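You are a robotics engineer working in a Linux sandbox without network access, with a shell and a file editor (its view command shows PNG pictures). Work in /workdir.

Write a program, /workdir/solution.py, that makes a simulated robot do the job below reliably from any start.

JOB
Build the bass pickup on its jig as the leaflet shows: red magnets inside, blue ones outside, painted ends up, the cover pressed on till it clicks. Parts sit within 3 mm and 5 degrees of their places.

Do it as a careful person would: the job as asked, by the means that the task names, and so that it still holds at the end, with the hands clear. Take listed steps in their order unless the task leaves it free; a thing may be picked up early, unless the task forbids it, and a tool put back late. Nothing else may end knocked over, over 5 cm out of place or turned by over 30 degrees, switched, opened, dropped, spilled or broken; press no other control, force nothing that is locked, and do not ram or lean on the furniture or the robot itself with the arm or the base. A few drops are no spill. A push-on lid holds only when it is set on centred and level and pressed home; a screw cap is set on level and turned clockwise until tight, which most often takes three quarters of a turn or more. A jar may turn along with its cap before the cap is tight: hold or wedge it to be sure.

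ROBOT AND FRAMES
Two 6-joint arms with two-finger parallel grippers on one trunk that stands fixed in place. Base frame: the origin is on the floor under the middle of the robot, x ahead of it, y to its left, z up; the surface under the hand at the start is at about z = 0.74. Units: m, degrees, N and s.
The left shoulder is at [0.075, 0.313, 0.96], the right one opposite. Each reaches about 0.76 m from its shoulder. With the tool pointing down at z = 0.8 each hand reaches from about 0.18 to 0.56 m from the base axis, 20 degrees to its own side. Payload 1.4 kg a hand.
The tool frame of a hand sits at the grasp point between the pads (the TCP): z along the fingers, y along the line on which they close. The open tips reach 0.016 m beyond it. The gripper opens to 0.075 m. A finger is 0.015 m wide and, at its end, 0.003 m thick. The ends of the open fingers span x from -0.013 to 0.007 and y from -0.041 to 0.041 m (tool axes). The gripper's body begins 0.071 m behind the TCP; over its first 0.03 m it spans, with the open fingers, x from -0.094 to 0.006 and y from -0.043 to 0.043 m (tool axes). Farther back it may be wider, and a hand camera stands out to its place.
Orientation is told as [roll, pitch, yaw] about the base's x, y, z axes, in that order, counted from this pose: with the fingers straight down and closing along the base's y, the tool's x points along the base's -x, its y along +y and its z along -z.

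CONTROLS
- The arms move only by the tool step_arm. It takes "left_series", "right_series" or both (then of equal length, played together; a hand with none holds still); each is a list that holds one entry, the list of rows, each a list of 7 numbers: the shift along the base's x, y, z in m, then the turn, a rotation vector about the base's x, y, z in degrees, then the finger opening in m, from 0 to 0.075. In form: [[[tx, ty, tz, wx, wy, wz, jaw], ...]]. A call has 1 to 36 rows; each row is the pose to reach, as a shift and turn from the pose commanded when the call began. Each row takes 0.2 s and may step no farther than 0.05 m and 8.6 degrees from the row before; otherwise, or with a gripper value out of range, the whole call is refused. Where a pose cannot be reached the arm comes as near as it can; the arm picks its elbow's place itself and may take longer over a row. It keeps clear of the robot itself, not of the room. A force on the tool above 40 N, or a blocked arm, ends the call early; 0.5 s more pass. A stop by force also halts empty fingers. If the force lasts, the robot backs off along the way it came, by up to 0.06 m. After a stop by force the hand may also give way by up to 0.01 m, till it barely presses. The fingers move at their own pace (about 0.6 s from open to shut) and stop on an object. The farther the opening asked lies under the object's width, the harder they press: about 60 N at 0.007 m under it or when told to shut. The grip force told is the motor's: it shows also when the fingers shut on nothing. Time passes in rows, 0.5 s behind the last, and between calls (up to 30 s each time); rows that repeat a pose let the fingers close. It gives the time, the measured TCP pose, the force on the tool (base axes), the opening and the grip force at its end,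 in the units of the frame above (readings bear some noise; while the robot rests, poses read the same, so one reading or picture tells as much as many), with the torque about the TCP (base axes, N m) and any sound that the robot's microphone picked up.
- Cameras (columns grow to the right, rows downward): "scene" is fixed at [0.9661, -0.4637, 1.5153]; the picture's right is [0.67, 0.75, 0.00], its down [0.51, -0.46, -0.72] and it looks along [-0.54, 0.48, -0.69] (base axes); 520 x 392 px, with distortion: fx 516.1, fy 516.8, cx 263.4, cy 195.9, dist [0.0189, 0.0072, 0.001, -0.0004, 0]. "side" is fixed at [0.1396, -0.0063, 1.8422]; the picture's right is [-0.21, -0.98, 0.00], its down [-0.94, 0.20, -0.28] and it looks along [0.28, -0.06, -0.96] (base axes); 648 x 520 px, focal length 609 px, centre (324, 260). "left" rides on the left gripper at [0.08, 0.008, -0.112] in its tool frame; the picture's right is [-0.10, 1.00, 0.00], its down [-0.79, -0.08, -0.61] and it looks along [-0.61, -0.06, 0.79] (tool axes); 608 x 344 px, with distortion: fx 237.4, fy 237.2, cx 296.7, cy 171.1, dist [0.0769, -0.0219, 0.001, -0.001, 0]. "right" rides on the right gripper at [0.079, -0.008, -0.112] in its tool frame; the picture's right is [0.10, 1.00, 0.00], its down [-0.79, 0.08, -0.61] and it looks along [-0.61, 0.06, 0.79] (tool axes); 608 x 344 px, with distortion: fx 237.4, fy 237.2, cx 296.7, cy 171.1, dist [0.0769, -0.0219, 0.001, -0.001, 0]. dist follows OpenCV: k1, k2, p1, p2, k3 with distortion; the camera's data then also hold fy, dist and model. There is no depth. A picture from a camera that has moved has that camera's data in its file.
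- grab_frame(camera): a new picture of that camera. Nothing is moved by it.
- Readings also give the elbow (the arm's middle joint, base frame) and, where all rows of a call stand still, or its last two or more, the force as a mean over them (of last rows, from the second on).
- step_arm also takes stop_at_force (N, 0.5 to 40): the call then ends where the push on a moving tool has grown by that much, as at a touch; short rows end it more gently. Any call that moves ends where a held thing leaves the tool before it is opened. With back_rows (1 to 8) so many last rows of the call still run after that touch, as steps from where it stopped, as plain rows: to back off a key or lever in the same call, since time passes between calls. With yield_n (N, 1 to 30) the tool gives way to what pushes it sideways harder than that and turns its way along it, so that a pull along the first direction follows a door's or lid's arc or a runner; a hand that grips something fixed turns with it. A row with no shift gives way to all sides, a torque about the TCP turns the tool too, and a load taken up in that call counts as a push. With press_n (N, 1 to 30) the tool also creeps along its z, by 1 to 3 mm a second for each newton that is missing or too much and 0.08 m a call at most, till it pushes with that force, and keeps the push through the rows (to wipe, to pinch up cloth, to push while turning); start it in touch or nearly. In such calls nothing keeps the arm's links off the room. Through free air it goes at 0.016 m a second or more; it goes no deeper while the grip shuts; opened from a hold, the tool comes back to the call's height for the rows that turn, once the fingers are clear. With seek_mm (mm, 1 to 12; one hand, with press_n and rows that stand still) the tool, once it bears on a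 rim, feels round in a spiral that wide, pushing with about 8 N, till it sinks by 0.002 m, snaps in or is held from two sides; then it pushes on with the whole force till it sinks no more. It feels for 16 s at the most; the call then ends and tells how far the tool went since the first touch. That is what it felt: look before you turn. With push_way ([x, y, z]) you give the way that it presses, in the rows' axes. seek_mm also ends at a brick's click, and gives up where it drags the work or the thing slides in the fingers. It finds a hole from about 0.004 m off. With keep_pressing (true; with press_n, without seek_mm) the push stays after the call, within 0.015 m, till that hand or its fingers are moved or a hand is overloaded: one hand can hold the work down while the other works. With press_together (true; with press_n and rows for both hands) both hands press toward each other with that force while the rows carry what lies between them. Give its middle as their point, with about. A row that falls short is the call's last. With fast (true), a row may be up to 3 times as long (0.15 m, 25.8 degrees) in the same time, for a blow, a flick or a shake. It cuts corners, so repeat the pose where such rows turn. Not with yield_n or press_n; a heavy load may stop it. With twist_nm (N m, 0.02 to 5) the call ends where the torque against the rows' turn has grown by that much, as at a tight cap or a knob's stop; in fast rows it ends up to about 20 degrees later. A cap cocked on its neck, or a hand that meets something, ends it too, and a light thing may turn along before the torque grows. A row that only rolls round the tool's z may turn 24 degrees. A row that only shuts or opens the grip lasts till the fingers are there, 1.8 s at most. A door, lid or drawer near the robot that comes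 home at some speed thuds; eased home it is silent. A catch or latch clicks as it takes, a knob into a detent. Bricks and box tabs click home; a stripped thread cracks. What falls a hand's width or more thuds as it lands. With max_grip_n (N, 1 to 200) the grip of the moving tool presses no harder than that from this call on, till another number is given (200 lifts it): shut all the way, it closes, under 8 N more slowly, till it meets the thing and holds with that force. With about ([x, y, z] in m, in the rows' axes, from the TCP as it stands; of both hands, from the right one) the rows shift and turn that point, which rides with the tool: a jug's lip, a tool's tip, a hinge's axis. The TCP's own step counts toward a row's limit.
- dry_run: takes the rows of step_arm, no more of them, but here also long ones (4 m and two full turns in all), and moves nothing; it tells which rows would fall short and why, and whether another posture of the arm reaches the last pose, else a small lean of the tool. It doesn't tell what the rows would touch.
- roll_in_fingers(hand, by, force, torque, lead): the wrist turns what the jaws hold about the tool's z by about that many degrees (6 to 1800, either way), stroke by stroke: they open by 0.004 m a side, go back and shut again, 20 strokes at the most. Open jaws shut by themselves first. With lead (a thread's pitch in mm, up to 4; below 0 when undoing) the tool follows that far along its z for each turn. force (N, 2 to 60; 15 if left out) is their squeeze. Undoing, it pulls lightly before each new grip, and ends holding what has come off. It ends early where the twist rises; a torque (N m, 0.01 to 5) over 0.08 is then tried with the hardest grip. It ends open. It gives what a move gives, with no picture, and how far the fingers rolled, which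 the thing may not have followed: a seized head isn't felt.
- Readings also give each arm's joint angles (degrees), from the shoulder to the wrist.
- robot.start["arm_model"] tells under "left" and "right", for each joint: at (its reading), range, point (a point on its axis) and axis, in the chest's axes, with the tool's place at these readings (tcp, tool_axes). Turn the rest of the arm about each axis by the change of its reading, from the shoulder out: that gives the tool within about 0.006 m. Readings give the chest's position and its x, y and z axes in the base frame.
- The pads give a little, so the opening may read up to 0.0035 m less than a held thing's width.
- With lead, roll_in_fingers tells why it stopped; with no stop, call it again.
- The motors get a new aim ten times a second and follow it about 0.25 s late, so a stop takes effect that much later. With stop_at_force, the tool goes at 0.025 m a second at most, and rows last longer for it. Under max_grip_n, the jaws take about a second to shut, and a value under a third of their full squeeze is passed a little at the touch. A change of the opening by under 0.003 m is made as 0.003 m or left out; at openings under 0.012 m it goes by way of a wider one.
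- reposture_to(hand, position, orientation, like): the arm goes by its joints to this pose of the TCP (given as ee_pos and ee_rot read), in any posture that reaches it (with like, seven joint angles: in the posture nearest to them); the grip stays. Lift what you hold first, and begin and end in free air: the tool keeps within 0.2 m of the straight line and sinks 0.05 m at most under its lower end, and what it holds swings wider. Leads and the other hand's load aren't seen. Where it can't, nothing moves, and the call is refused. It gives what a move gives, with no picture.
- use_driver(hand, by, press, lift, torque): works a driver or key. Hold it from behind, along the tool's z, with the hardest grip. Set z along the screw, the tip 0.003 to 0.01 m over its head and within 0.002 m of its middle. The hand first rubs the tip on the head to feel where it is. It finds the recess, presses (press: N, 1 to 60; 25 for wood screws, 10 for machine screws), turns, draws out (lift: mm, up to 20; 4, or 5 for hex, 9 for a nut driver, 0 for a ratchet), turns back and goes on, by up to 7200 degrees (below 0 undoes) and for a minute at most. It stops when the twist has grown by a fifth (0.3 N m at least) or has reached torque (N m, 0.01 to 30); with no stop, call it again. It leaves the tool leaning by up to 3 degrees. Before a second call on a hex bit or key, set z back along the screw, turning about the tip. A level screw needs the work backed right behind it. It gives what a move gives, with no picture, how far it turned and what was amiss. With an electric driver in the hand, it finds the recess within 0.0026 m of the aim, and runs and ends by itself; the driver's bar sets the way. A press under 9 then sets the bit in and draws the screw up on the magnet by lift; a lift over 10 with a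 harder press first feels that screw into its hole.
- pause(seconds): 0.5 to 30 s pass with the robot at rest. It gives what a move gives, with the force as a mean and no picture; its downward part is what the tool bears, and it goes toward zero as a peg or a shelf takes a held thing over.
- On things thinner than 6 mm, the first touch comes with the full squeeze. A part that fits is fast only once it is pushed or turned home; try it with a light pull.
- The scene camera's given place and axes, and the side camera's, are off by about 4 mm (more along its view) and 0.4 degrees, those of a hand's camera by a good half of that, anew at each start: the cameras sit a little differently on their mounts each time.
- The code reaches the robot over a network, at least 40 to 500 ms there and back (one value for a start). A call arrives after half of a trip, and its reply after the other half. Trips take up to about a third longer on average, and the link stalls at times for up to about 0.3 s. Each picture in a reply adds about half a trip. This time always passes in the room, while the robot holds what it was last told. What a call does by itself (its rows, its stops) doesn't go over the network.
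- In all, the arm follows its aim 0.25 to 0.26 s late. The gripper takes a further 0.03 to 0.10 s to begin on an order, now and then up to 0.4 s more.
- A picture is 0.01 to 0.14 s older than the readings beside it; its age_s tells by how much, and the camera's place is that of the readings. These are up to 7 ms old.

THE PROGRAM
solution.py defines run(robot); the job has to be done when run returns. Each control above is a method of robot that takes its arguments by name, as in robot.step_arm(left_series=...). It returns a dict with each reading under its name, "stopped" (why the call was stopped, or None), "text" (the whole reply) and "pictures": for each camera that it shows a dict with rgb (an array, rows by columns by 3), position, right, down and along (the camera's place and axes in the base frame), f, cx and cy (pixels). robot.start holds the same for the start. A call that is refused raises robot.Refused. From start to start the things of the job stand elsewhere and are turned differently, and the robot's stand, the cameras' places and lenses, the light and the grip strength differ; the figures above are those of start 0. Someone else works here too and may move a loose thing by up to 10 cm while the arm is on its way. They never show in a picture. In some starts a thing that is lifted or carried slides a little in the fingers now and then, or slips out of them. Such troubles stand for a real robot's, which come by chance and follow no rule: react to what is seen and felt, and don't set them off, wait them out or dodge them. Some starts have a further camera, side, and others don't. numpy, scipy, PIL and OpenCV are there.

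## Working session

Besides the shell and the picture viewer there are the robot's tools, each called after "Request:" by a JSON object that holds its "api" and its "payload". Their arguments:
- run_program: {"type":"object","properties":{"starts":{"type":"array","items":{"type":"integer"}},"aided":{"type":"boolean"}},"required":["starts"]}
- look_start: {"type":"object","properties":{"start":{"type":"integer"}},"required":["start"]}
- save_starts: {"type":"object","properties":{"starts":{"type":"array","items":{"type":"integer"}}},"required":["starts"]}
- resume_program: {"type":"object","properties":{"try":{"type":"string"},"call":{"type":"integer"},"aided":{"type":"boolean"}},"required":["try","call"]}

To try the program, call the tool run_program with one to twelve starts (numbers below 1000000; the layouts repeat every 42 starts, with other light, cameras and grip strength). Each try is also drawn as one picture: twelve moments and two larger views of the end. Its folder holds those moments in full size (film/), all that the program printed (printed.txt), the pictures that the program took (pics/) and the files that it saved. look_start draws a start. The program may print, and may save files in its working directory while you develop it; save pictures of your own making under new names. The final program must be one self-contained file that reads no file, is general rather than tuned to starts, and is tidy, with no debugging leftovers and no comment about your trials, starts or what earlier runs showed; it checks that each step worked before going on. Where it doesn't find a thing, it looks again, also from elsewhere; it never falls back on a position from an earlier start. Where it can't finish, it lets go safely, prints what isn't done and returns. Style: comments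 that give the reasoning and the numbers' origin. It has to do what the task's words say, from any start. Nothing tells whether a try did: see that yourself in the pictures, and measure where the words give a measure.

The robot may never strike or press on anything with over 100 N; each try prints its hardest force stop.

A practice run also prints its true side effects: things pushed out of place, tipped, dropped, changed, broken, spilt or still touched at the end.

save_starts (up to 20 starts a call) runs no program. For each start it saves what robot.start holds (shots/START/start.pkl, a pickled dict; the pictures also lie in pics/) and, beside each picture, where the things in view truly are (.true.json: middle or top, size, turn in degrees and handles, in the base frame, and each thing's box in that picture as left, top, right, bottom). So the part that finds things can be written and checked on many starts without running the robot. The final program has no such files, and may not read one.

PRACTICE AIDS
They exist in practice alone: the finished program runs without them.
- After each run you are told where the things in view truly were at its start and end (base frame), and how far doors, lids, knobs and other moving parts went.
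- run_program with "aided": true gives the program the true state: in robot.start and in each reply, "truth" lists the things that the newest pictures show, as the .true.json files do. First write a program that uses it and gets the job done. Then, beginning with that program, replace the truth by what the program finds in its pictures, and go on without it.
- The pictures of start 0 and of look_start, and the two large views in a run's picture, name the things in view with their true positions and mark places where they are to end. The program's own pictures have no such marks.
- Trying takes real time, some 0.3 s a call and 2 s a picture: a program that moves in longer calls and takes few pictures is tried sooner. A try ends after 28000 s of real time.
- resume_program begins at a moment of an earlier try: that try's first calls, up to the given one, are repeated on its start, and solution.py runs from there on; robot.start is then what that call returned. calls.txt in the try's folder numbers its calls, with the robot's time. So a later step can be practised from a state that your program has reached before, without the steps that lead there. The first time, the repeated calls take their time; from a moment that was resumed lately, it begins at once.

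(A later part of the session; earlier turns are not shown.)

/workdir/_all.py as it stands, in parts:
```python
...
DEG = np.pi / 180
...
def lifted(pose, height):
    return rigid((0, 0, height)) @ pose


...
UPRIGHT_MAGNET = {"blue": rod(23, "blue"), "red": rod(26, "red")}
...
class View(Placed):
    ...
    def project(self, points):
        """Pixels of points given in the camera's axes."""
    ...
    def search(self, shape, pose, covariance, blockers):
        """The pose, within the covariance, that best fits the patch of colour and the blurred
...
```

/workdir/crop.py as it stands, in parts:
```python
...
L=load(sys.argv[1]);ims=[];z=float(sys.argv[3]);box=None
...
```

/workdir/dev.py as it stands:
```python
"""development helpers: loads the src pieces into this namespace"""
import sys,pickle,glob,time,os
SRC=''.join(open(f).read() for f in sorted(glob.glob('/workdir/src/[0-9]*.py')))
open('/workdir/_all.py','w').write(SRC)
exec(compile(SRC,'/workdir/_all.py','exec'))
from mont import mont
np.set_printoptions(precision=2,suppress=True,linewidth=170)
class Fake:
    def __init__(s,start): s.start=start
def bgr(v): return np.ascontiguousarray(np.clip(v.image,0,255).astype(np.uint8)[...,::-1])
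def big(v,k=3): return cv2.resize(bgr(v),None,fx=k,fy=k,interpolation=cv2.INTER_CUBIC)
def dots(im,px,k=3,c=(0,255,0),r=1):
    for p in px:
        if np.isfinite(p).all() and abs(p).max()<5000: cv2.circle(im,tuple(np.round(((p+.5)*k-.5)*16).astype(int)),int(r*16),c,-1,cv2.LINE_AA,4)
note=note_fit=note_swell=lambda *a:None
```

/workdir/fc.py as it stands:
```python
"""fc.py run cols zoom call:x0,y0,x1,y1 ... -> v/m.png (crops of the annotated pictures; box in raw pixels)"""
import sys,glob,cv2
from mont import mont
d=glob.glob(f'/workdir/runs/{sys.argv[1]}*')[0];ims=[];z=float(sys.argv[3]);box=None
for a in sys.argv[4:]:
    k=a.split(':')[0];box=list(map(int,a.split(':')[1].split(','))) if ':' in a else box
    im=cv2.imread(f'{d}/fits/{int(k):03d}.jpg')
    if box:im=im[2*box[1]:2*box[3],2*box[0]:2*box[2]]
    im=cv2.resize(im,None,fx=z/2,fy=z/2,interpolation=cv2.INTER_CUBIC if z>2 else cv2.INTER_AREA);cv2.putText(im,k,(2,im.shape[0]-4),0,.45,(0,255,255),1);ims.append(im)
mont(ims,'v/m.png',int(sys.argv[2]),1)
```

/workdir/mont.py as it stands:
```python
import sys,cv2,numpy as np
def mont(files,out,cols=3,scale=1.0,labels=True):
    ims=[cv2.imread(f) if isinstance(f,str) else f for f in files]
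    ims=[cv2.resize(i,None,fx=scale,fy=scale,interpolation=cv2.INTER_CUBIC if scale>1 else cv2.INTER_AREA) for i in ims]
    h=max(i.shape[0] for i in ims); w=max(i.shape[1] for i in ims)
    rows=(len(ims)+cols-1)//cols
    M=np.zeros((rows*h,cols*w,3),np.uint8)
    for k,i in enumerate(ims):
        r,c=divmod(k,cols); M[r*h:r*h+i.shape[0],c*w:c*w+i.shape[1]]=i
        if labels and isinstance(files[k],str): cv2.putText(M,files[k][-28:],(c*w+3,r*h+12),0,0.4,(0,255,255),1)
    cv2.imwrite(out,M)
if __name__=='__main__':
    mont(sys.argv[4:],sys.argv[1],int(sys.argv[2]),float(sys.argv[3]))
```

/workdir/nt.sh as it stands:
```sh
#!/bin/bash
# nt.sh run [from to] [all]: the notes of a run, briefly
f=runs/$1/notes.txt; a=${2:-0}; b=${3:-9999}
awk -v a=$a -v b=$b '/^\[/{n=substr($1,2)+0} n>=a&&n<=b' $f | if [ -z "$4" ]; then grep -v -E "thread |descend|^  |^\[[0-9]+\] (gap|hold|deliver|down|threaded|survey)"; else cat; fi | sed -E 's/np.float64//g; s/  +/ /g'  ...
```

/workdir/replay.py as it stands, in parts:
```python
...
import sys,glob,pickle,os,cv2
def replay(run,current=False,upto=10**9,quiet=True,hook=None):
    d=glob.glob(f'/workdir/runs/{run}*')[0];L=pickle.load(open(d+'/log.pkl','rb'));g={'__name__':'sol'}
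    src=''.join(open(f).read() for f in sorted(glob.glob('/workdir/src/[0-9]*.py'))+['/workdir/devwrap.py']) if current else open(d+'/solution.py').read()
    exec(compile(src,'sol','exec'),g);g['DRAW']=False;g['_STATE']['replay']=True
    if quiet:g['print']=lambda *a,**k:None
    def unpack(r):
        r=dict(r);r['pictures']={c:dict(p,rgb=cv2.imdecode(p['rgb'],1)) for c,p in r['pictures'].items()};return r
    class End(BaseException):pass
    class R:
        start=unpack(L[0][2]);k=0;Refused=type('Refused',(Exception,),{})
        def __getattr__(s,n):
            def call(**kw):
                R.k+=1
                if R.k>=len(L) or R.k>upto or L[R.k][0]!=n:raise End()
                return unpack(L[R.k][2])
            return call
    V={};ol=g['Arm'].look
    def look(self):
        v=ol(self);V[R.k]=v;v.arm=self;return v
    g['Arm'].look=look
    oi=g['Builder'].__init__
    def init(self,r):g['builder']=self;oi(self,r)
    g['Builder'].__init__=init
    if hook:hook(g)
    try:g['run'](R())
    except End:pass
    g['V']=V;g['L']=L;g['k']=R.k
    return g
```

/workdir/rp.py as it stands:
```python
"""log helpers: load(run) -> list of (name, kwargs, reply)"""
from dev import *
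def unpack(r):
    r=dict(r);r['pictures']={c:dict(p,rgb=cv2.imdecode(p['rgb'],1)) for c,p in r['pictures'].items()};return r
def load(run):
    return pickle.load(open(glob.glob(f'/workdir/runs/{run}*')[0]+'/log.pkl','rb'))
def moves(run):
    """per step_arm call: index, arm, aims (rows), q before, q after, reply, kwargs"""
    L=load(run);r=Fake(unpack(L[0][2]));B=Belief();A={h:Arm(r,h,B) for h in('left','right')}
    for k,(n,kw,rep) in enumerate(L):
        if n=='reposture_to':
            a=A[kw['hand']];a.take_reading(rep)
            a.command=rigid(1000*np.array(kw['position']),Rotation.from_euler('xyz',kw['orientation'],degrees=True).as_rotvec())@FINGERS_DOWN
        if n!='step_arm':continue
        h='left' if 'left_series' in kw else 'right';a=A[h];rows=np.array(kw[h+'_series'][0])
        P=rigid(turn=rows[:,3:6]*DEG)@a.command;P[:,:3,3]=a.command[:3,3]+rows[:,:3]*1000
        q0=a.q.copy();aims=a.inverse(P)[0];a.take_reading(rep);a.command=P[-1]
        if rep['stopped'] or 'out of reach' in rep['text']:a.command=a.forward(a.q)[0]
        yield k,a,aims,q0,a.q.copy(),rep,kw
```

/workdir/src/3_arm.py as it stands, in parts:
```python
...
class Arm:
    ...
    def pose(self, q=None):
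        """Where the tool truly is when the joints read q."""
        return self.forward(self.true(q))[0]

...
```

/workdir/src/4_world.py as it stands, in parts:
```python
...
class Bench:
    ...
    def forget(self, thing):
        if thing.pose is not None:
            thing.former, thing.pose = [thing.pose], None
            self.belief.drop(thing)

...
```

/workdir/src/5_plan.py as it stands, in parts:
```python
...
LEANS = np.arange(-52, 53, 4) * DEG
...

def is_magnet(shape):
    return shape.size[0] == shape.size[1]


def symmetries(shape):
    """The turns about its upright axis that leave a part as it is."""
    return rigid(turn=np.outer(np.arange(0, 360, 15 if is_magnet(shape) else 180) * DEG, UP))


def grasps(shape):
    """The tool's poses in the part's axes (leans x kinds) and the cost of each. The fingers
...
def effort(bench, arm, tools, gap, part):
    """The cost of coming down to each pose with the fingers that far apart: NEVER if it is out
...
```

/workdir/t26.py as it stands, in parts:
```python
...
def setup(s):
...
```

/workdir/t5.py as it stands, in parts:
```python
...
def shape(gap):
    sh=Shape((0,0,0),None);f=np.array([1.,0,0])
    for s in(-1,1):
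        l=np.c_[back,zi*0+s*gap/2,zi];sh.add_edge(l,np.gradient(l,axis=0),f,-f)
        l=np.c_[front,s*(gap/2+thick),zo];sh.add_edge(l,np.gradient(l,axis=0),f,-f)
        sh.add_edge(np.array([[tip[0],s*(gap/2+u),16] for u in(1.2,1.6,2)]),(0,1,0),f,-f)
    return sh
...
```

View /workdir/v/m.png

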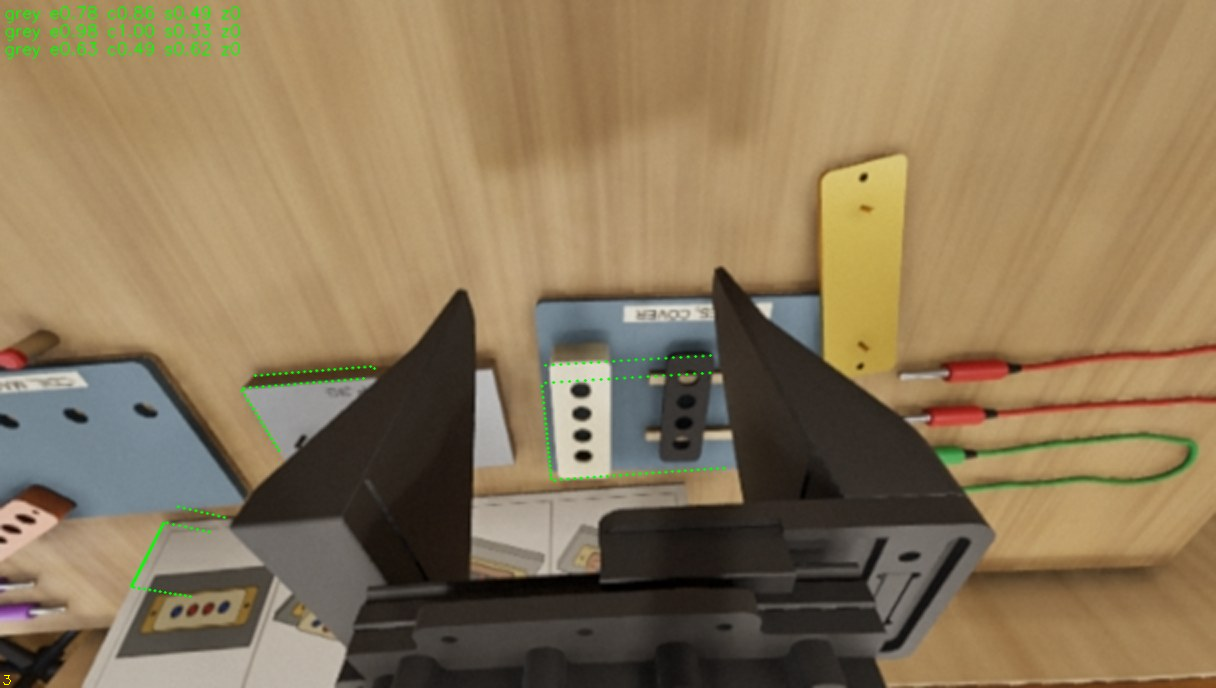

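```bash
cd /workdir && ./nt.sh 026_start3; echo; ./nt.sh 026_start4 | head -40
```

```text
[15] route baseplate left c9.3 lean-40 x-18 z2.8 yaw26
[38] TROUBLE the baseplate slipped out of the fingers
[39] !! stopped in row 1 (left hand): the held thing left the tool; the commanded pose is now the measured one | []
[56] route baseplate right c7.7 lean28 x-10 z3.9 yaw-83
[88] left baseplate 1.01 -0.40 0.01
[88] route coil right c6.4 lean-48 x-10 z8.6 yaw-24
[108] TROUBLE the coil is not where it was
[124] route coil right c6.4 lean36 x-2 z7.4 yaw102
[157] left coil 0.67 0.15 0.01
[157] route blue magnet right c2.0 lean-28 x2 z13.0 yaw0
[188] TROUBLE the fingers do not get down to the blue magnet
[204] route blue magnet right c2.0 lean-28 x2 z13.0 yaw-15
[247] !! None | ["right hand out of reach, approached as far as the arm can: row 1 (row 1: the arm can't take that pose from this posture; short by 0.
[247] TROUBLE the right arm stopped short: out of reach
[258] left blue magnet 3.51 0.87 0.04
[271] route blue magnet left c1.9 lean-24 x2 z12.9 yaw-30
[298] slid [-9.98 0.98 4.75 -0.03 1.37 0.00]
[300] slid [-4.40 0.06 2.00 -0.05 1.94 0.00]
[302] slid [10.28 0.79 -4.59 -0.57 19.36 0.03]
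[328] slid [-7.01 -0.24 -0.90 -0.81 18.30 -0.03]
[329] TROUBLE the blue magnet lies so in the hand that it can't be put down
[331] TROUBLE the blue magnet lies so in the hand that it can't be put down
[333] TROUBLE the blue magnet lies so in the hand that it can't be put down

[15] route baseplate right c3.1 lean-4 x-10 z1.8 yaw91
[34] !! stopped in row 5 (right hand): the held thing left the tool; the commanded pose is now the measured one | []
[34] TROUBLE the baseplate slipped out of the fingers
[52] route baseplate right c2.1 lean-8 x-2 z1.4 yaw96
[55] TROUBLE the baseplate is not where it was
[72] route baseplate right c1.9 lean-0 x-2 z0.4 yaw87
[105] left baseplate 0.75 0.34 0.00
[105] route coil right c0.0 lean-0 x-10 z3.0 yaw-82
[132] left coil 0.31 -0.18 0.01
[132] route blue magnet right c0.0 lean-0 x0 z12.5 yaw60
[149] slid [-6.70 -0.08 9.12 1.24 1.99 0.00]
[158] TROUBLE the blue magnet lies so in the hand that it can't be put down
[209] TROUBLE the blue magnet does not go down
[227] slid [ 1.45 -0.22 0.90 -0.24 0.18 0.00]
[260] TROUBLE the blue magnet does not go down
[311] TROUBLE the blue magnet does not go down
[362] TROUBLE the blue magnet does not go down
[463] slid [ 4.81 0.27 -7.13 -0.81 -0.75 0.00]
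[467] left blue magnet 4.47 2.14 0.02
```

```bash
cd /workdir && ./nt.sh 026_start3 16 40 a| head -24;  ./nt.sh 026_start4 16 35 a; ./nt.sh 026_start4 133 175 a; cat crop.py | head -3
```

```text
[22] descend baseplate [-0.36 -1.56 -2.85] -1.24
[26] descend baseplate [0.42 0.68 0.12] 0.43
[27] gap 41.40
[29] hold [ 0.78 -0.17 -0.05 0.14 -0.17 -0.17]
[29] deliver 0.88 3
[34] thread [ 4.55 -1.64 0.37 0.04 0.50 -0.20] [ 0.00 -0.25 0.00 0.50 1.60 -0.42]
[35] deliver 0.31 3
[38] TROUBLE the baseplate slipped out of the fingers
[39] !! stopped in row 1 (left hand): the held thing left the tool; the commanded pose is now the measured one | []
[21] descend baseplate [1.22 1.22 1.80] -1.66
[25] descend baseplate [-1.15 2.27 1.10] 0.79
[29] descend baseplate [-1.49 -2.10 0.22] 1.43
[31] gap 41.30
[33] hold [0.67 0.05 0.07 0.04 0.05 0.02]
[33] deliver 0.00 3
[34] !! stopped in row 5 (right hand): the held thing left the tool; the commanded pose is now the measured one | []
[34] TROUBLE the baseplate slipped out of the fingers
[138] descend blue magnet [-0.07 0.61 0.39] 0.36
[139] gap 10.50
[141] hold [ 0.38 0.01 0.35 0.03 -1.10 0.00]
[141] deliver 0.00 5.50
[145] thread [-0.82 1.61 3.37 0.10 0.20 0.37] [ 0.00 0.48 0.00 -0.71 0.00 0.00]
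[147] thread [-0.92 -0.01 2.78 -0.18 1.72 0.35] [ 0.00 0.41 0.00 -0.36 -0.22 0.00]
[149] slid [-6.70 -0.08 9.12 1.24 1.99 0.00]
[149] thread [-6.47 -0.61 12.00 0.99 3.08 0.34] [ 0.00 1.46 0.00 -1.40 -1.72 0.00]
[151] thread [ 1.40 -4.19 10.07 0.63 0.99 0.30] [ 0.00 1.39 0.00 0.07 -0.18 0.00]
[153] thread [ 0.66 -3.18 8.24 0.82 1.99 0.30] [ 0.00 1.14 0.00 -0.03 -0.20 0.00]
[155] thread [ 0.51 -3.23 8.27 0.89 1.98 0.24] [ 0.00 1.14 0.00 -0.03 -0.25 0.00]
[157] thread [ 0.56 -2.69 8.38 1.16 1.43 0.14] [ 0.00 1.15 0.00 -0.15 -0.19 0.00]
[158] deliver 1000000.00 5.50
[158] TROUBLE the blue magnet lies so in the hand that it can't be put down
[160] deliver 0.00 0.50
[164] down 0.66 8.25 0.01
[166] down 1.22 8.78 0.01
[167] deliver 0.00 0.50
[171] down 0.22 8.49 0.01
[173] down 1.08 9.22 0.02
[174] deliver 0.00 0.50
"""crop.py run cols zoom call:x0,y0,x1,y1 ... -> v/m.png (raw pictures from the log)"""
from rp import *
L=load(sys.argv[1]);ims=[];z=float(sys.argv[3]);box=None
```

```bash
cd /workdir && python3 fc.py 026_start4 4 2.4 141:230,90,360,230 147 149 151 157 164 166 463
```

```text
(no output)
```

View /workdir/v/m.png

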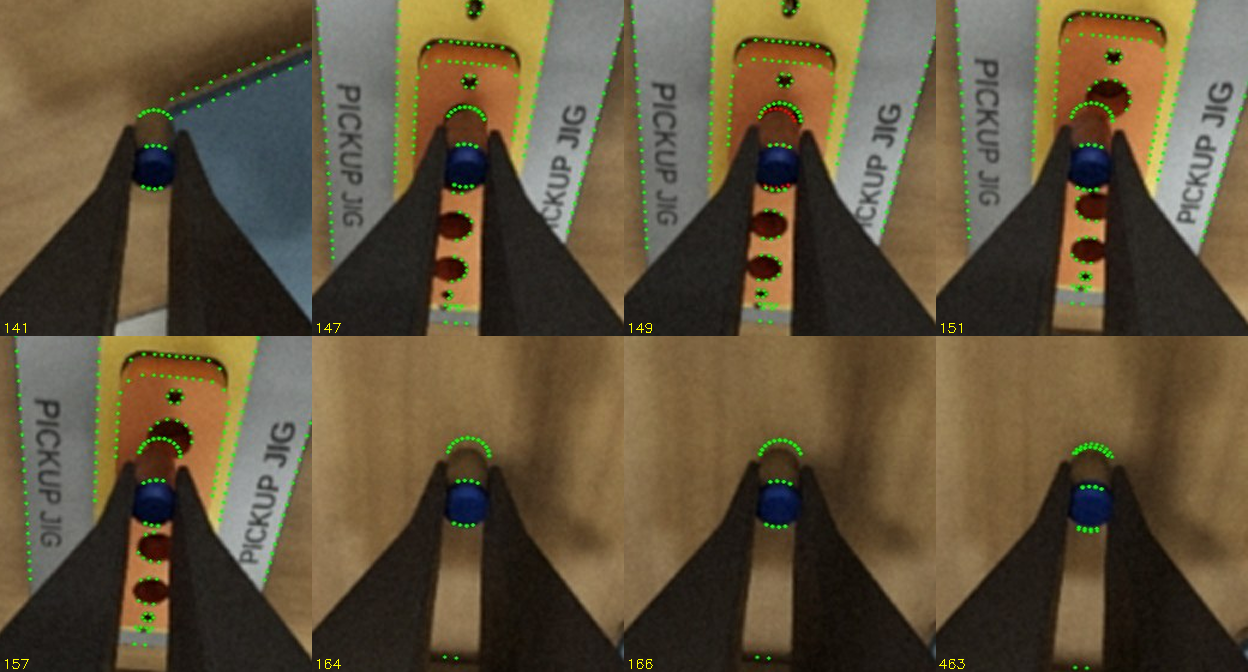

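```bash
cd /workdir && cat rp.py && cat > t28.py <<'E'
"""the held magnet's cap in the picture over each carry"""
from replay import *
import numpy as np
def hook(g):
    om=g['Builder'].measure_load;g['REC']=[]
    def ml(self,arm,view):
        sh=arm.load.shape;before=arm.gripped
        om(self,arm,view)
        if g['is_magnet'](sh):
            if not g['REC'] or g['REC'][-1][0] is not g.get('carry'):
                g['REC'].append([g['carry'],sh.colour,[],view.project(g['point'](g['inv'](arm.mount)@before,(0,0,sh.size[2]-1)))])
            c=g['REC'][-1][3];im=view.image+4;L=np.log(im)
            m=(L[...,2]-L[...,0]>0.45) if sh.colour=='blue' else (L[...,0]-L[...,1]>0.9)&(L[...,2]-L[...,1]>-0.2)
            yy,xx=np.mgrid[:m.shape[0],:m.shape[1]];m=m&(abs(xx-c[0])<11)&(abs(yy-c[1])<22)&(view.clear>0)
            g['REC'][-1][2].append((view.call,yy[m].mean()-c[1] if m.any() else np.nan,m.sum(),arm.gripped is not before))
    g['Builder'].measure_load=ml
    ot=g['Builder'].take
    def take(self,route):g['carry']=route;return ot(self,route)
    g['Builder'].take=take
for run in sys.argv[1:]:
    G=replay(run,hook=hook)
    for _,col,rows,c in G['REC']:
        r=np.array(rows,float);print(run[-7:],col,int(r[0,0]),len(r),'dy',np.nanpercentile(r[:,1],[0,50,100]).round(1),'n',np.percentile(r[:,2],[0,50,100]).round(),'slid',[(int(a),round(b,1)) for a,b,_,s in rows if s],flush=True)
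E
(python3 t28.py 025_start0 026_start3 026_start4 026_start29 > o1 2>&1 &  python3 t28.py 026_start22 026_start38 026_start9 > o2 2>&1; wait); sleep 20; cat o1 o2 | sed 's/np.float64//g' | cut -c1-200
```

```text
"""log helpers: load(run) -> list of (name, kwargs, reply)"""
from dev import *
def unpack(r):
    r=dict(r);r['pictures']={c:dict(p,rgb=cv2.imdecode(p['rgb'],1)) for c,p in r['pictures'].items()};return r
def load(run):
    return pickle.load(open(glob.glob(f'/workdir/runs/{run}*')[0]+'/log.pkl','rb'))
def moves(run):
    """per step_arm call: index, arm, aims (rows), q before, q after, reply, kwargs"""
    L=load(run);r=Fake(unpack(L[0][2]));B=Belief();A={h:Arm(r,h,B) for h in('left','right')}
    for k,(n,kw,rep) in enumerate(L):
        if n=='reposture_to':
            a=A[kw['hand']];a.take_reading(rep)
            a.command=rigid(1000*np.array(kw['position']),Rotation.from_euler('xyz',kw['orientation'],degrees=True).as_rotvec())@FINGERS_DOWN
        if n!='step_arm':continue
        h='left' if 'left_series' in kw else 'right';a=A[h];rows=np.array(kw[h+'_series'][0])
        P=rigid(turn=rows[:,3:6]*DEG)@a.command;P[:,:3,3]=a.command[:3,3]+rows[:,:3]*1000
        q0=a.q.copy();aims=a.inverse(P)[0];a.take_reading(rep);a.command=P[-1]
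        if rep['stopped'] or 'out of reach' in rep['text']:a.command=a.forward(a.q)[0]
        yield k,a,aims,q0,a.q.copy(),rep,kwShell command timed out.
Tool interaction exceeded 880.0 seconds.
```

```bash
cd /workdir && python3 fc.py 026_start3 3 1.6 29:170,10,430,250 31 34 37 && cp v/m.png v/a.png; ./nt.sh 026_start22 | head -60
```

```text
(no output)
```

View /workdir/v/a.png

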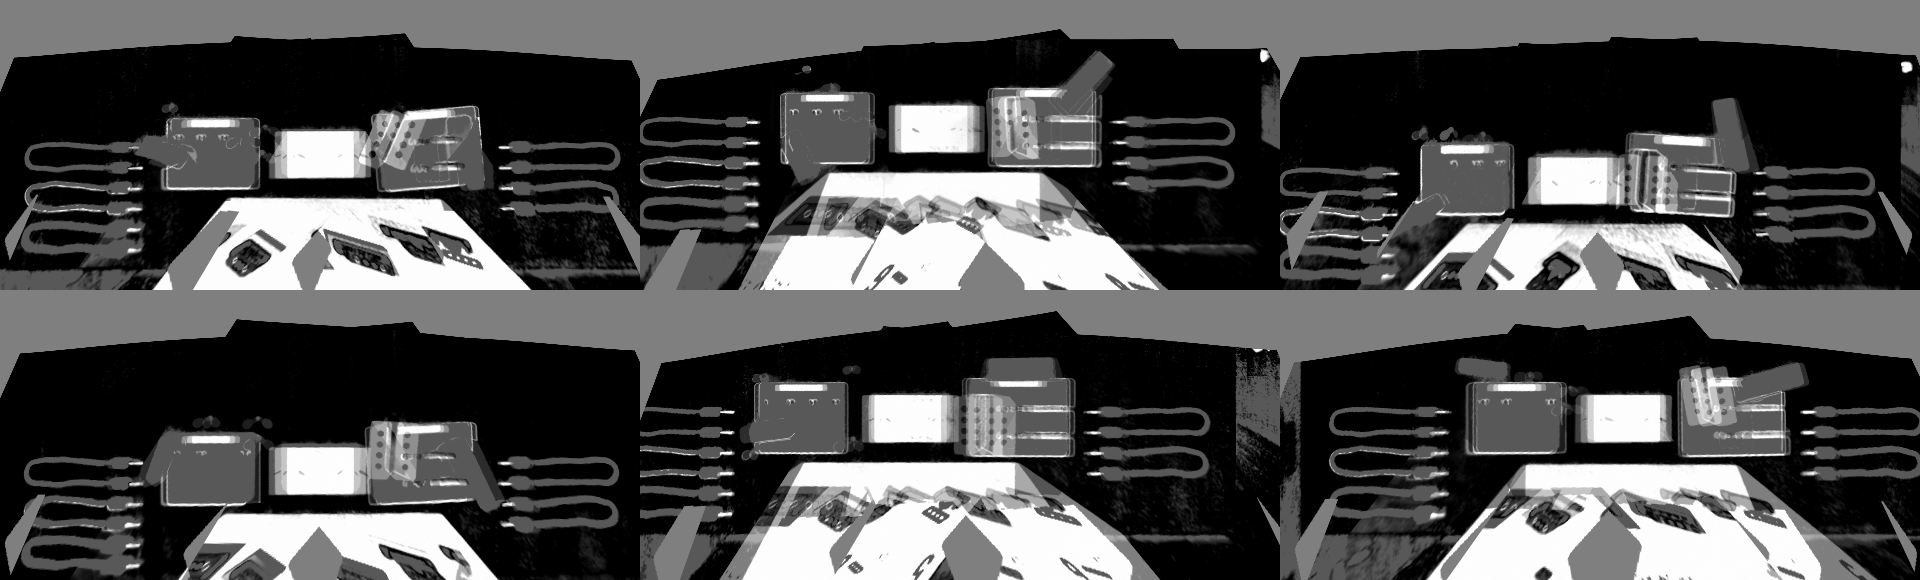

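```bash

```

```text
(no output)
```

```bash
cd /workdir && pkill -f t28.py; cat o1 o2 | sed 's/np.float64//g' | cut -c1-200; sed -i 's/def replay(run,current=False,upto=10\*\*9,quiet=True,hook=None):/def replay(run,current=False,upto=10**9,quiet=True,hook=None,keep=()):/; s/v=ol(self);V\[R.k\]=v;v.arm=self;return v/v=ol(self);v.arm=self\n        if R.k in keep:V[R.k]=v\n        return v/' replay.py; python3 fc.py 026_start3 3 1.6 29:170,10,430,250 31 34 37; ./nt.sh 026_start22 | head -60
```

```text
[15] route baseplate left c2.2 lean12 x-10 z-0.4 yaw-5
[49] left baseplate 0.38 0.37 0.01
[49] route coil right c6.9 lean-16 x-10 z5.1 yaw29 ->rest [390.00 0.00]
[75] left coil 0.63 -0.84 0.01
[75] route coil left c1.3 lean20 x-10 z5.6 yaw45
[88] !! stopped in row 7 (left hand): the held thing left the tool; the commanded pose is now the measured one | []
[88] TROUBLE the coil slipped out of the fingers
[106] route coil left c1.8 lean24 x-10 z6.1 yaw-132
[137] left coil 0.71 -0.30 0.01
[137] route red magnet left c2.0 lean-28 x2 z16.0 yaw-45
[146] !! stopped in row 8 (left hand): the held thing left the tool; the commanded pose is now the measured one | []
[146] TROUBLE the red magnet slipped out of the fingers
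[159] !! None | ['right hand out of reach, approached as far as the arm can: row 22 (row 22: joint 4 at its end (1 is at the shoulder); short by 0.023
[159] TROUBLE the right arm stopped short: out of reach
[173] route red magnet left c3.4 lean-32 x2 z16.2 yaw-30
[196] slid [-0.29 0.12 2.56 0.03 -8.29 0.00]
[202] left red magnet 0.14 1.47 0.00
[202] route blue magnet left c3.3 lean-36 x3 z13.4 yaw-30
[221] slid [-1.12 -0.02 -2.57 0.04 -1.24 0.00]
[223] slid [-0.11 0.45 1.60 -0.10 -8.87 -0.00]
[276] left blue magnet 1.14 2.10 0.05
[276] route blue magnet left c4.0 lean-40 x3 z13.6 yaw-60
[287] slid [ 7.82 -0.41 -1.60 -0.34 -3.39 0.00]
[299] TROUBLE the blue magnet is not where it was left
[325] route red magnet left c6.1 lean-48 x3 z17.0 yaw-45
[342] slid [ 0.19 -0.18 1.72 0.05 -0.20 -0.00]
[346] slid [-0.46 0.08 -2.83 -0.04 -0.81 -0.00]
[348] slid [-0.43 0.18 0.37 -0.15 -2.66 -0.00]
[357] slid [ 0.54 0.92 0.52 -0.20 -0.22 -0.00]
[372] slid [ 0.13 -1.24 -0.04 0.22 -0.75 0.00]
[391] slid [ 8.61 0.19 -1.98 -0.89 -1.85 -0.00]
[457] TROUBLE the red magnet does not go down
[467] left red magnet 2.26 -1.46 0.02
[493] route red magnet left c1.8 lean-24 x2 z15.9 yaw-60
[550] slid [ 0.56 0.84 0.72 0.17 -0.81 -0.00]
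[625] TROUBLE the red magnet does not go down
[633] slid [ 0.76 -0.75 0.80 0.07 -0.62 0.00]
[637] left red magnet 0.58 0.62 0.03
[663] route blue magnet left c1000001.2 lean12 x-1 z12.6 yaw-93
[663] TROUBLE no hand gets at the blue magnet
[676] route red magnet left c2.2 lean16 x-1 z15.7 yaw60
[726] slid [-0.08 -0.60 -2.60 -0.03 3.82 -0.00]
[730] slid [ 0.47 0.78 0.78 -0.47 -3.19 0.00]
[762] TROUBLE the red magnet is not where it was left[ WARN:0@0.014] global loadsave.cpp:275 findDecoder imread_('/workdir/runs/026_start36/fits/029.jpg'): can't open/read file: check file path/integrity
Traceback (most recent call last):
  File "/workdir/fc.py", line 8, in <module>
    if box:im=im[2*box[1]:2*box[3],2*box[0]:2*box[2]]
              ~~^^^^^^^^^^^^^^^^^^^^^^^^^^^^^^^^^^^^^
TypeError: 'NoneType' object is not subscriptable
```

```bash
cd /workdir && sed -i "s#glob.glob(f'/workdir/runs/{sys.argv\[1\]}\*')\[0\]#sorted(glob.glob(f'/workdir/runs/{sys.argv[1]}*'))[0]#" fc.py && sed -i "s#glob.glob(f'/workdir/runs/{run}\*')\[0\]#sorted(glob.glob(f'/workdir/runs/{run}*'))[0]#" rp.py replay.py && cat > st.py <<'E'
"""st.py prefix [word]: per route the attempts"""
import sys,glob,re
rows=[]
for d in sorted(sum((glob.glob(f'/workdir/runs/{p}*') for p in sys.argv[1].split(',')),[])):
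    cur=None
    for l in open(d+'/notes.txt'):
        m=re.match(r'\[(\d+)\] (\S+)(.*)',l)
        if not m:continue
        k,w,rest=int(m[1]),m[2],m[3]
        if w=='route':
            cur=dict(run=d.split('/')[-1].replace('start',''),k=k,name=re.sub(' (left|right).*','',rest).strip(),arm=re.search('left|right',rest)[0][0],lean=int(re.search(r'lean(-?\d+)',rest)[1]),ev='',rest='rest' in rest);rows.append(cur)
        elif cur and w in('descend','deliver','thread','threaded','slid','TROUBLE','left','down'):
            cur['ev']+={'descend':'v','deliver':' D','thread':'.','threaded':'T','slid':'s','TROUBLE':'!','left':'L','down':'_'}[w]
            if w in('left','TROUBLE'):cur=None
for r in sorted(rows,key=lambda r:r['lean']):
    if len(sys.argv)<3 or sys.argv[2] in r['name']:print(r['run'],r['k'],r['name'][:5],r['arm'],r['lean'],'R'*r['rest'],r['ev'][:90])
E
python3 st.py 024,025,026 magnet
```

```text
026_22 325 red m l -48  vv Ds..s.s.. D.s..... D.s....... D.s.. D.......T__ D......T__ D........T__!
026_22 276 blue  l -40  v Ds....T!
026_22 202 blue  l -36  v D...s.s. D..... D...... D.........L
026_11 318 blue  l -32  !
026_11 331 blue  l -32  !
026_22 173 red m l -32  v D.....Ts__L
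026_11 242 red m r -28  v D...T_L
026_11 265 red m r -28  v D.....T_L
026_22 137 red m l -28  v!
026_3 157 blue  r -28  vvvvvvv!
026_3 204 blue  r -28  vvvv D.........!
024_0 147 blue  r -24   D....s.T_L
025_0 169 blue  r -24  v D........ D....s. D!
026_11 215 blue  r -24  vv D...T_L
026_22 493 red m l -24  vv D..... D........ D....s.. D....... D....... D......... D.......!
026_3 271 blue  l -24  vvv D...s.s.s. D...... D...s. D!
026_36 178 blue  r -24  v D....s.T_L
024_0 117 red m r -20   D......T_L
025_0 141 red m r -20  v D......L
026_9 145 blue  r -16  vvvv D.... D....TL
025_1 94 blue  r 0  v D...T_L
025_1 118 red m r 0  v D....T_L
025_1 145 red m r 0  v D.....T__L
025_1 175 blue  r 0  v D.....T_L
026_14 72 blue  r 0  vv D......T_L
026_14 106 red m r 0  v D.....T_L
026_14 135 red m r 0  vv D......TL
026_14 167 blue  r 0  v D...... D........TL
026_38 104 blue  r 0  vv D....T_L
026_38 133 red m r 0  v D....T_L
026_38 158 red m r 0  v D........T_L
026_4 132 blue  r 0  v D..s..... D!
026_5 75 red m r 0  vv D....T_L
026_5 104 red m r 0  v D....T_L
026_5 129 blue  r 0  v D.......T_L
026_9 68 blue  r 0  v D..T_L
026_9 90 red m r 0  v D...T_L
026_29 86 blue  r 4  v D..s..s.....s. D!
024_0 69 blue  r 8   D...T_L
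026_36 109 blue  r 8  v D...TL
026_9 114 red m r 8  vv D......TL
025_0 72 blue  r 12  v D. D..T_L
026_22 663 blue  l 12  !
026_36 130 red m r 12  v D..Ts_L
026_36 152 red m r 12  v D....T_L
024_0 93 red m r 16   D....TL
025_0 99 red m r 16  vvvv D......T_L
025_0 270 blue  l 16  v D.....TL
026_22 676 red m l 16  v D......T__ D....T__ D.s..s. D...T__ D....T__!
026_11 292 blue  l 32  !
026_11 305 blue  l 32  !
026_11 344 blue  l 32  !
026_38 192 blue  r 44  vv D......T__ D.....T__ D.....T__ D.......T__ D...T__ D.....T__ D....T__!
026_5 160 blue  r 44  vv!
026_5 217 blue  r 44  vv!
026_5 248 blue  r 44  vv!
026_5 279 blue  r 44  !
026_5 190 blue  r 48  v!
```

```bash
cd /workdir && (timeout 500 python3 t28.py 026_start3 026_start4 026_start29 025_start0 > o1 2>&1 &  timeout 500 python3 t28.py 026_start22 026_start38 > o2 2>&1; wait); cat o1 o2 | sed 's/np.float64//g' | cut -c1-220; python3 fc.py 026_start3 3 1.6 29:170,10,430,250 31 34 37
```

```text
_start3 blue 226 13 dy [-5.70 -4.60 -4.00] n [13.00 19.00 61.00] slid []
_start3 blue 288 20 dy [-5.50 -3.40 -2.50] n [ 0.00 52.00 84.00] slid [(298, (-3.2)), (300, (-3.2)), (302, (-3.7)), (328, (-2.8))]
_start4 blue 141 135 dy [-1.50 -0.50  0.00] n [161.00 176.00 184.00] slid [(149, (-1.3)), (227, (-0.8)), (463, (-0.6))]
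start29 blue 95 159 dy [-6.40 -5.30 -2.20] n [ 58.00 116.00 168.00] slid [(104, (-3.1)), (108, (-3.1)), (118, (-3.3)), (124, (-6.4))]
_start0 blue 81 7 dy [-3.00 -2.20 -1.80] n [167.00 169.00 188.00] slid []
_start0 red 121 9 dy [-2.90 -1.00 -0.30] n [ 86.00 135.00 141.00] slid []
_start0 red 151 8 dy [-4.70 -2.00  3.40] n [ 13.00  81.00 117.00] slid []
_start0 blue 178 34 dy [-2.90 -2.60 -0.90] n [  0.00  32.00 142.00] slid [(209, (-1.0)), (214, (-2.7))]
_start0 blue 279 7 dy [-1.30 -1.10 -1.00] n [177.00 180.00 201.00] slid []
start22 red 182 9 dy [-2.70 -1.20 -0.90] n [ 7.00 37.00 53.00] slid [(196, (-1.6))]
start22 blue 211 30 dy [-7.70 -7.50 -3.70] n [  0.00  70.00 102.00] slid [(221, (-6.2)), (223, (-6.2))]
start22 blue 285 6 dy [-1.70 -0.20 -0.10] n [ 59.00 108.00 123.00] slid [(287, (-0.2))]
start22 red 338 59 dy [-3.30 -2.40 -0.50] n [13.00 31.00 45.00] slid [(342, (-2.5)), (346, (-2.8)), (348, (-2.5)), (357, (-2.5)), (372, (-3.0)), (391, (-2.5))]
start22 red 506 60 dy [-3.00 -2.40 -0.40] n [12.00 21.00 39.00] slid [(550, (-2.4)), (633, (-0.7))]
start22 red 686 35 dy [-2.70 -2.00 -0.70] n [104.00 113.00 122.00] slid [(726, (-2.4)), (730, (-2.1))]
start38 blue 117 7 dy [-0.70 -0.50  0.60] n [134.00 148.00 161.00] slid []
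start38 red 142 7 dy [-3.20 -1.60  1.30] n [82.00 93.00 95.00] slid []
start38 red 167 11 dy [-2.40 -0.90 -0.40] n [ 50.00  67.00 102.00] slid []
start38 blue 205 57 dy [-0.60 -0.40  7.30] n [ 14.00 177.00 181.00] slid [][ WARN:0@0.019] global loadsave.cpp:275 findDecoder imread_('/workdir/runs/026_start3/fits/031.jpg'): can't open/read file: check file path/integrity
Traceback (most recent call last):
  File "/workdir/fc.py", line 8, in <module>
    if box:im=im[2*box[1]:2*box[3],2*box[0]:2*box[2]]
              ~~^^^^^^^^^^^^^^^^^^^^^^^^^^^^^^^^^^^^^
TypeError: 'NoneType' object is not subscriptable
```

View /workdir/v/m.png

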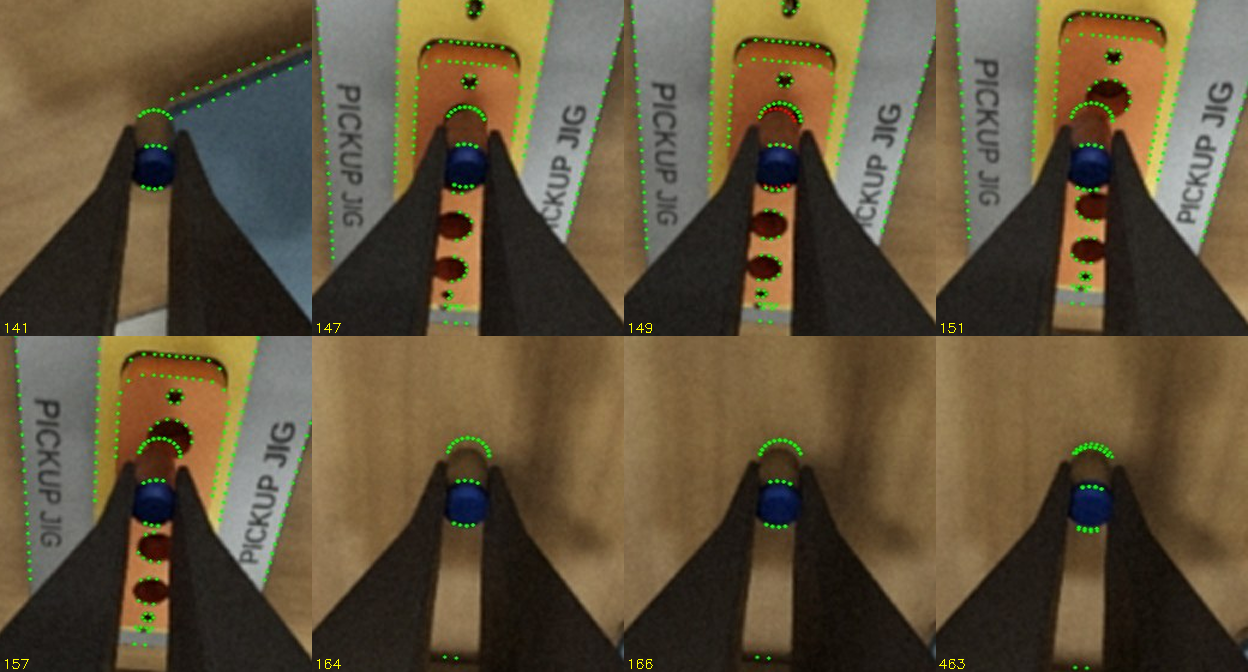

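```bash
cd /workdir && cat crop.py; cat > mc.py <<'E'
"""mc.py cols zoom box run:call,call,... -> v/m.png raw crops from several runs (a call that is no picture: the next picture)"""
import sys,glob,pickle,cv2,numpy as np
from mont import mont
z=float(sys.argv[2]);box=list(map(int,sys.argv[3].split(',')));ims=[]
for a in sys.argv[4:]:
    run,ks=a.split(':');L=pickle.load(open(sorted(glob.glob(f'/workdir/runs/{run}*'))[0]+'/log.pkl','rb'))
    for k in map(int,ks.split(',')):
        while not L[k][2]['pictures']:k+=1
        im=cv2.imdecode(list(L[k][2]['pictures'].values())[0]['rgb'],1)[box[1]:box[3],box[0]:box[2],::-1]
        im=cv2.resize(np.ascontiguousarray(im),None,fx=z,fy=z,interpolation=cv2.INTER_CUBIC);cv2.putText(im,f'{run[-2:]}:{k}',(2,im.shape[0]-4),0,.45,(0,255,255),1);ims.append(im)
mont(ims,'v/m.png',int(sys.argv[1]),1)
E
python3 mc.py 8 3 268,110,322,190 026_start29:95,102,104,108,118,122,124,130 026_start3:226,240,288,296,298,302,326,328 026_start22:211,219,221,223,285,287,338,391
```

```text
"""crop.py run cols zoom call:x0,y0,x1,y1 ... -> v/m.png (raw pictures from the log)"""
from rp import *
L=load(sys.argv[1]);ims=[];z=float(sys.argv[3]);box=None
for a in sys.argv[4:]:
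    k=a.split(':')[0];box=list(map(int,a.split(':')[1].split(','))) if ':' in a else box
    p=list(unpack(L[int(k)][2])['pictures'].values())[0];im=p['rgb'][...,::-1]
    if box:im=im[box[1]:box[3],box[0]:box[2]]
    im=cv2.resize(np.ascontiguousarray(im),None,fx=z,fy=z,interpolation=cv2.INTER_CUBIC);cv2.putText(im,k,(2,12),0,.45,(0,255,255),1);ims.append(im)
mont(ims,'v/m.png',int(sys.argv[2]),1)
```

View /workdir/v/m.png

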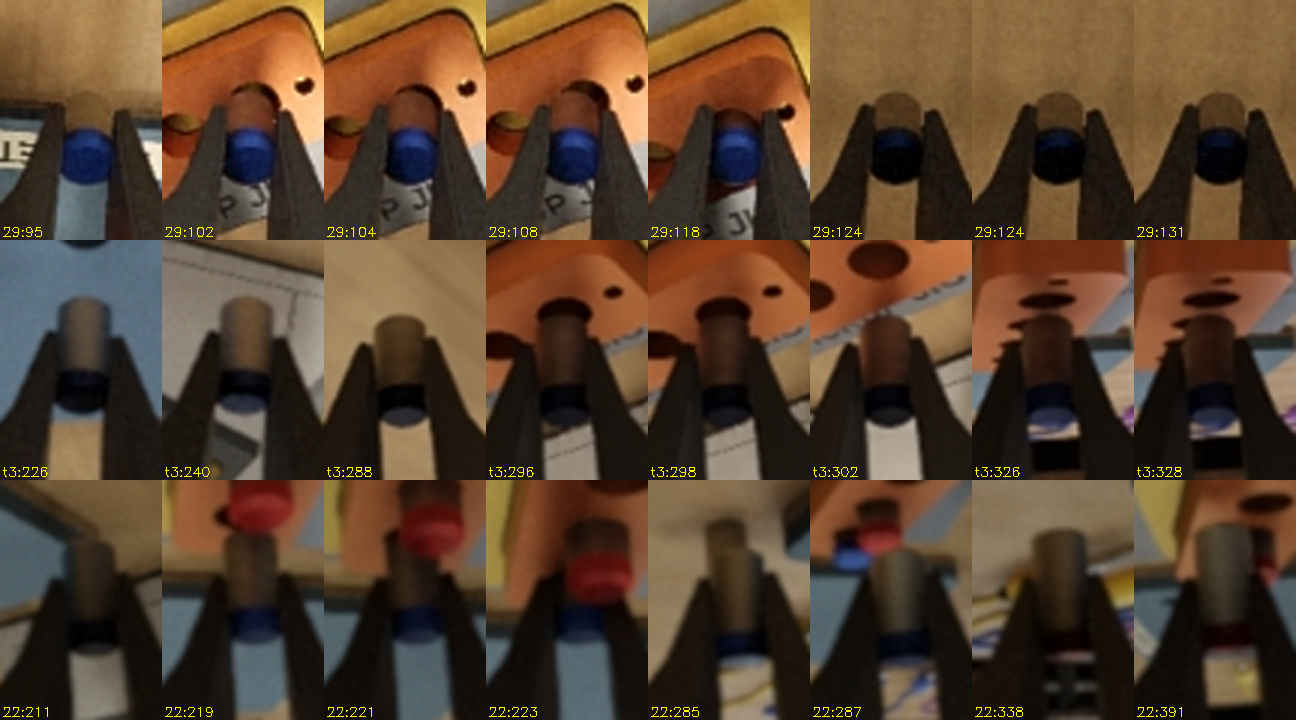

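```bash
cd /workdir && cat > t29.py <<'E'
from t26 import *
for s in (3,2,20,22,0,9,14,27):
    b=setup(s);B=b.bench
    for name in('baseplate','coil'):
        p=[p for p in B.plates if p.name==name][0];p.pose=b.steps[name][0].pose;b.seat(p,b.steps[name][0])
    for p in B.plates[2:]+B.magnets:B.forget(p)
    print(s,B.jig.pose[:2,3],'leans',(LEANS/DEG)[3::2].round().astype(int))
    for seat in b.steps['magnets'][::3]:
        sh=UPRIGHT_MAGNET[seat.colour];T=(lifted(seat.pose,seat.drop)@symmetries(sh))[:,None]@grasps(sh)[0][:,0]
        for arm in b.arms:
            c=effort(B,arm,T,17,None);print('  ',arm.name[0],round(seat.pose[1,3]),' '.join(f'{x:4.1f}' if x<99 else '   -' for x in c.min(0)[3::2]))
E
python3 t29.py
```

```text
3 [570.   0.] leans [-40 -32 -24 -16  -8   0   8  16  24  32  40  48]
   l 29  0.0  0.0  1.1    -    -    -    -    -  2.3  0.3  0.1  0.1
   r 29  0.0  0.2    -    -    -    -    -    -    -    -  3.2    -
   l -29  0.0  0.2    -    -    -    -    -    -    -    -  3.3    -
   r -29  0.0  0.0  1.1    -    -    -    -    -  2.3  0.4  0.1  0.1
2 [570. -50.] leans [-40 -32 -24 -16  -8   0   8  16  24  32  40  48]
   l -21  0.0  0.0    -    -    -    -    -    -    -  3.7  2.6  2.9
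   r -21  0.0  0.0  2.3    -    -    -    -    -  1.9  0.5  0.3  2.0
   l -79  0.0    -    -    -    -    -    -    -    -    -    -    -
   r -79  0.0  0.0  0.0    -    -    -    -  2.5  0.4  0.0  0.0  0.0
20 [570.  50.] leans [-40 -32 -24 -16  -8   0   8  16  24  32  40  48]
   l 79  0.0  0.0  0.0    -    -    -    -    -  0.4  0.0  0.0  0.0
   r 79  0.0    -    -    -    -    -    -    -    -    -    -    -
   l 21  0.0  0.0  2.3    -    -    -    -    -  1.9  0.5  0.3  2.0
   r 21  0.0  0.0    -    -    -    -    -    -    -  3.9  2.6  2.9
22 [570. 100.] leans [-40 -32 -24 -16  -8   0   8  16  24  32  40  48]
   l 129  0.0  0.0  0.0  0.5    -  4.1  0.6  0.2  0.0  0.0  0.0  0.0
   r 129    -    -    -    -    -    -    -    -    -    -    -    -
   l 71  0.0  0.0  0.0    -    -    -    -    -  0.6  0.0  0.0  0.4
   r 71  0.0    -    -    -    -    -    -    -    -    -    -    -
0 [520.   0.] leans [-40 -32 -24 -16  -8   0   8  16  24  32  40  48]
   l 29  0.0  0.0  0.0  0.1    -  3.5  2.0  0.7  0.2  0.3  0.2  0.2
   r 29  0.0  0.0  0.0    -    -    -    -    -  1.9  0.3  0.0  0.0
   l -29  0.0  0.0  0.0    -    -    -    -    -  1.8  0.3  0.0  0.0
   r -29  0.0  0.0  0.0  0.1    -  3.5  2.0  0.7  0.2  0.1  0.1  0.2
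9 [520. -50.] leans [-40 -32 -24 -16  -8   0   8  16  24  32  40  48]
   l -21  0.0  0.0  0.0    -    -    -    -  3.3  0.4  0.0  0.0  0.0
   r -21  0.0  0.0  0.0  0.6    -  3.4  1.6  0.8  0.3  0.1  0.1  0.1
   l -79  0.0  0.0    -    -    -    -    -    -    -    -    -    -
   r -79  0.0  0.0  0.0  0.0  0.4  0.0  0.0  0.0  0.0  0.0  0.0  0.0
14 [ 520. -100.] leans [-40 -32 -24 -16  -8   0   8  16  24  32  40  48]
   l -71  0.0  0.0    -    -    -    -    -    -    -    -    -    -
   r -71  0.0  0.0  0.0  0.0  1.1  0.0  0.0  0.0  0.0  0.0  0.0  0.0
   l -129  0.0    -    -    -    -    -    -    -    -    -    -    -
   r -129  0.0  0.0  0.0  0.0  0.0  0.0  0.0  0.0  0.0  0.0  0.0  0.0
27 [520. 100.] leans [-40 -32 -24 -16  -8   0   8  16  24  32  40  48]
   l 129  0.0  0.0  0.0  0.0  0.0  0.0  0.0  0.0  0.0  0.0  0.0  0.0
   r 129  0.0    -    -    -    -    -    -    -    -    -    -    -
   l 71  0.0  0.0  0.0  0.0  1.0  0.0  0.0  0.0  0.0  0.0  0.0  0.0
   r 71  0.0  0.0    -    -    -    -    -    -    -    -    -    -
```

```bash
cd /workdir && ./nt.sh 026_start38 192 245 a | head -34; ./nt.sh 026_start5 160 200 a | grep -v "^ "; python3 fc.py 026_start38 4 1.9 194:215,70,380,230 196 198 200 202 205 207 211 2>&1 | tail -1; ls runs/026_start38/fits | sed -n '/19[0-9]/,/23/p' | tr '\n' ' '
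```

```text
[192] left red magnet 0.22 0.09 0.02
[192] route blue magnet right c10.6 lean44 x0 z16.0 yaw26
[198] descend blue magnet [-3.38 1.08 0.34] 2.77
[202] descend blue magnet [ 0.65 0.85 -0.31] 0.34
[203] gap 10.40
[205] hold [ 0.04 0.24 -0.12 0.04 -0.79 -0.00]
[205] deliver 2.84 5.50
[210] thread [-0.37 0.17 3.31 0.23 0.11 0.31] [ 0.00 0.50 0.00 -0.39 0.15 0.00]
[212] thread [-0.55 0.43 3.39 0.36 0.13 0.25] [ 0.00 0.48 0.00 -0.27 0.19 0.00]
[214] thread [-0.74 0.71 3.45 0.48 0.16 0.26] [ 0.00 0.45 0.00 -0.13 0.24 0.00]
[216] thread [-0.91 1.09 3.53 0.62 0.21 0.26] [0.00 0.43 0.00 0.02 0.27 0.00]
[218] thread [-2.05 -0.92 -2.51 -0.20 -0.22 0.26] [ 0.00 -0.43 0.00 0.58 1.04 0.00]
[220] thread [-1.72 -0.36 -3.99 -0.33 -0.63 0.05] [ 0.00 -0.36 0.00 0.59 0.81 0.00]
[220] threaded
[222] down 2.94 10.94 0.02
[224] down 3.06 10.65 0.02
[225] deliver 3.02 5.50
[229] thread [ 0.85 3.36 6.59 0.92 0.25 -0.20] [ 0.00 1.27 0.00 -0.55 -0.81 0.00]
[231] thread [ 0.46 3.96 7.46 1.03 0.52 -0.13] [ 0.00 1.33 0.00 -0.39 -0.73 0.00]
[233] thread [-0.72 4.54 8.94 1.33 0.96 -0.04] [ 0.00 1.33 0.00 -0.03 -0.30 0.00]
[235] thread [-1.15 4.27 9.22 1.30 1.05 0.04] [ 0.00 1.29 0.00 0.02 -0.08 0.00]
[237] thread [-1.65 -0.35 -2.83 -0.33 0.42 0.05] [ 0.00 -0.35 0.00 0.59 0.80 0.00]
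[237] threaded
[239] down 3.06 11.17 0.02
[241] down 3.16 10.73 0.02
[242] deliver 3.07 5.50
[160] left blue magnet 0.30 1.01 0.01
[160] route blue magnet right c7.1 lean44 x-1 z14.6 yaw3
[166] descend blue magnet [-6.07 1.38 1.93] 1.73
[170] descend blue magnet [-4.69 1.62 1.97] 1.90
[173] !! stopped in row 7 (right hand): the force on the tool passed its limit at 43 N (the readings are from after the stop); the commanded pose is n
[173] TROUBLE the right arm stopped short: stopped in row 7 (right hand): the force on the tool passed its limit at 43 N (the readings are from after 
[190] survey 
[190] route blue magnet right c9.1 lean48 x-1 z14.7 yaw-3
[197] descend blue magnet [-7.30 1.42 1.59] 0.86
[200] !! stopped in row 5 (right hand): the force on the tool passed its limit at 40 N (the readings are from after the stop); the commanded pose is n
[200] TROUBLE the right arm stopped short: stopped in row 5 (right hand): the force on the tool passed its limit at 40 N (the readings are from after 
TypeError: 'NoneType' object is not subscriptable
192.jpg 194.jpg 196.jpg 198.jpg 200.jpg 202.jpg 205.jpg 208.jpg 210.jpg 212.jpg 214.jpg 216.jpg 218.jpg 220.jpg 222.jpg 224.jpg 227.jpg 229.jpg 231.jpg 
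```

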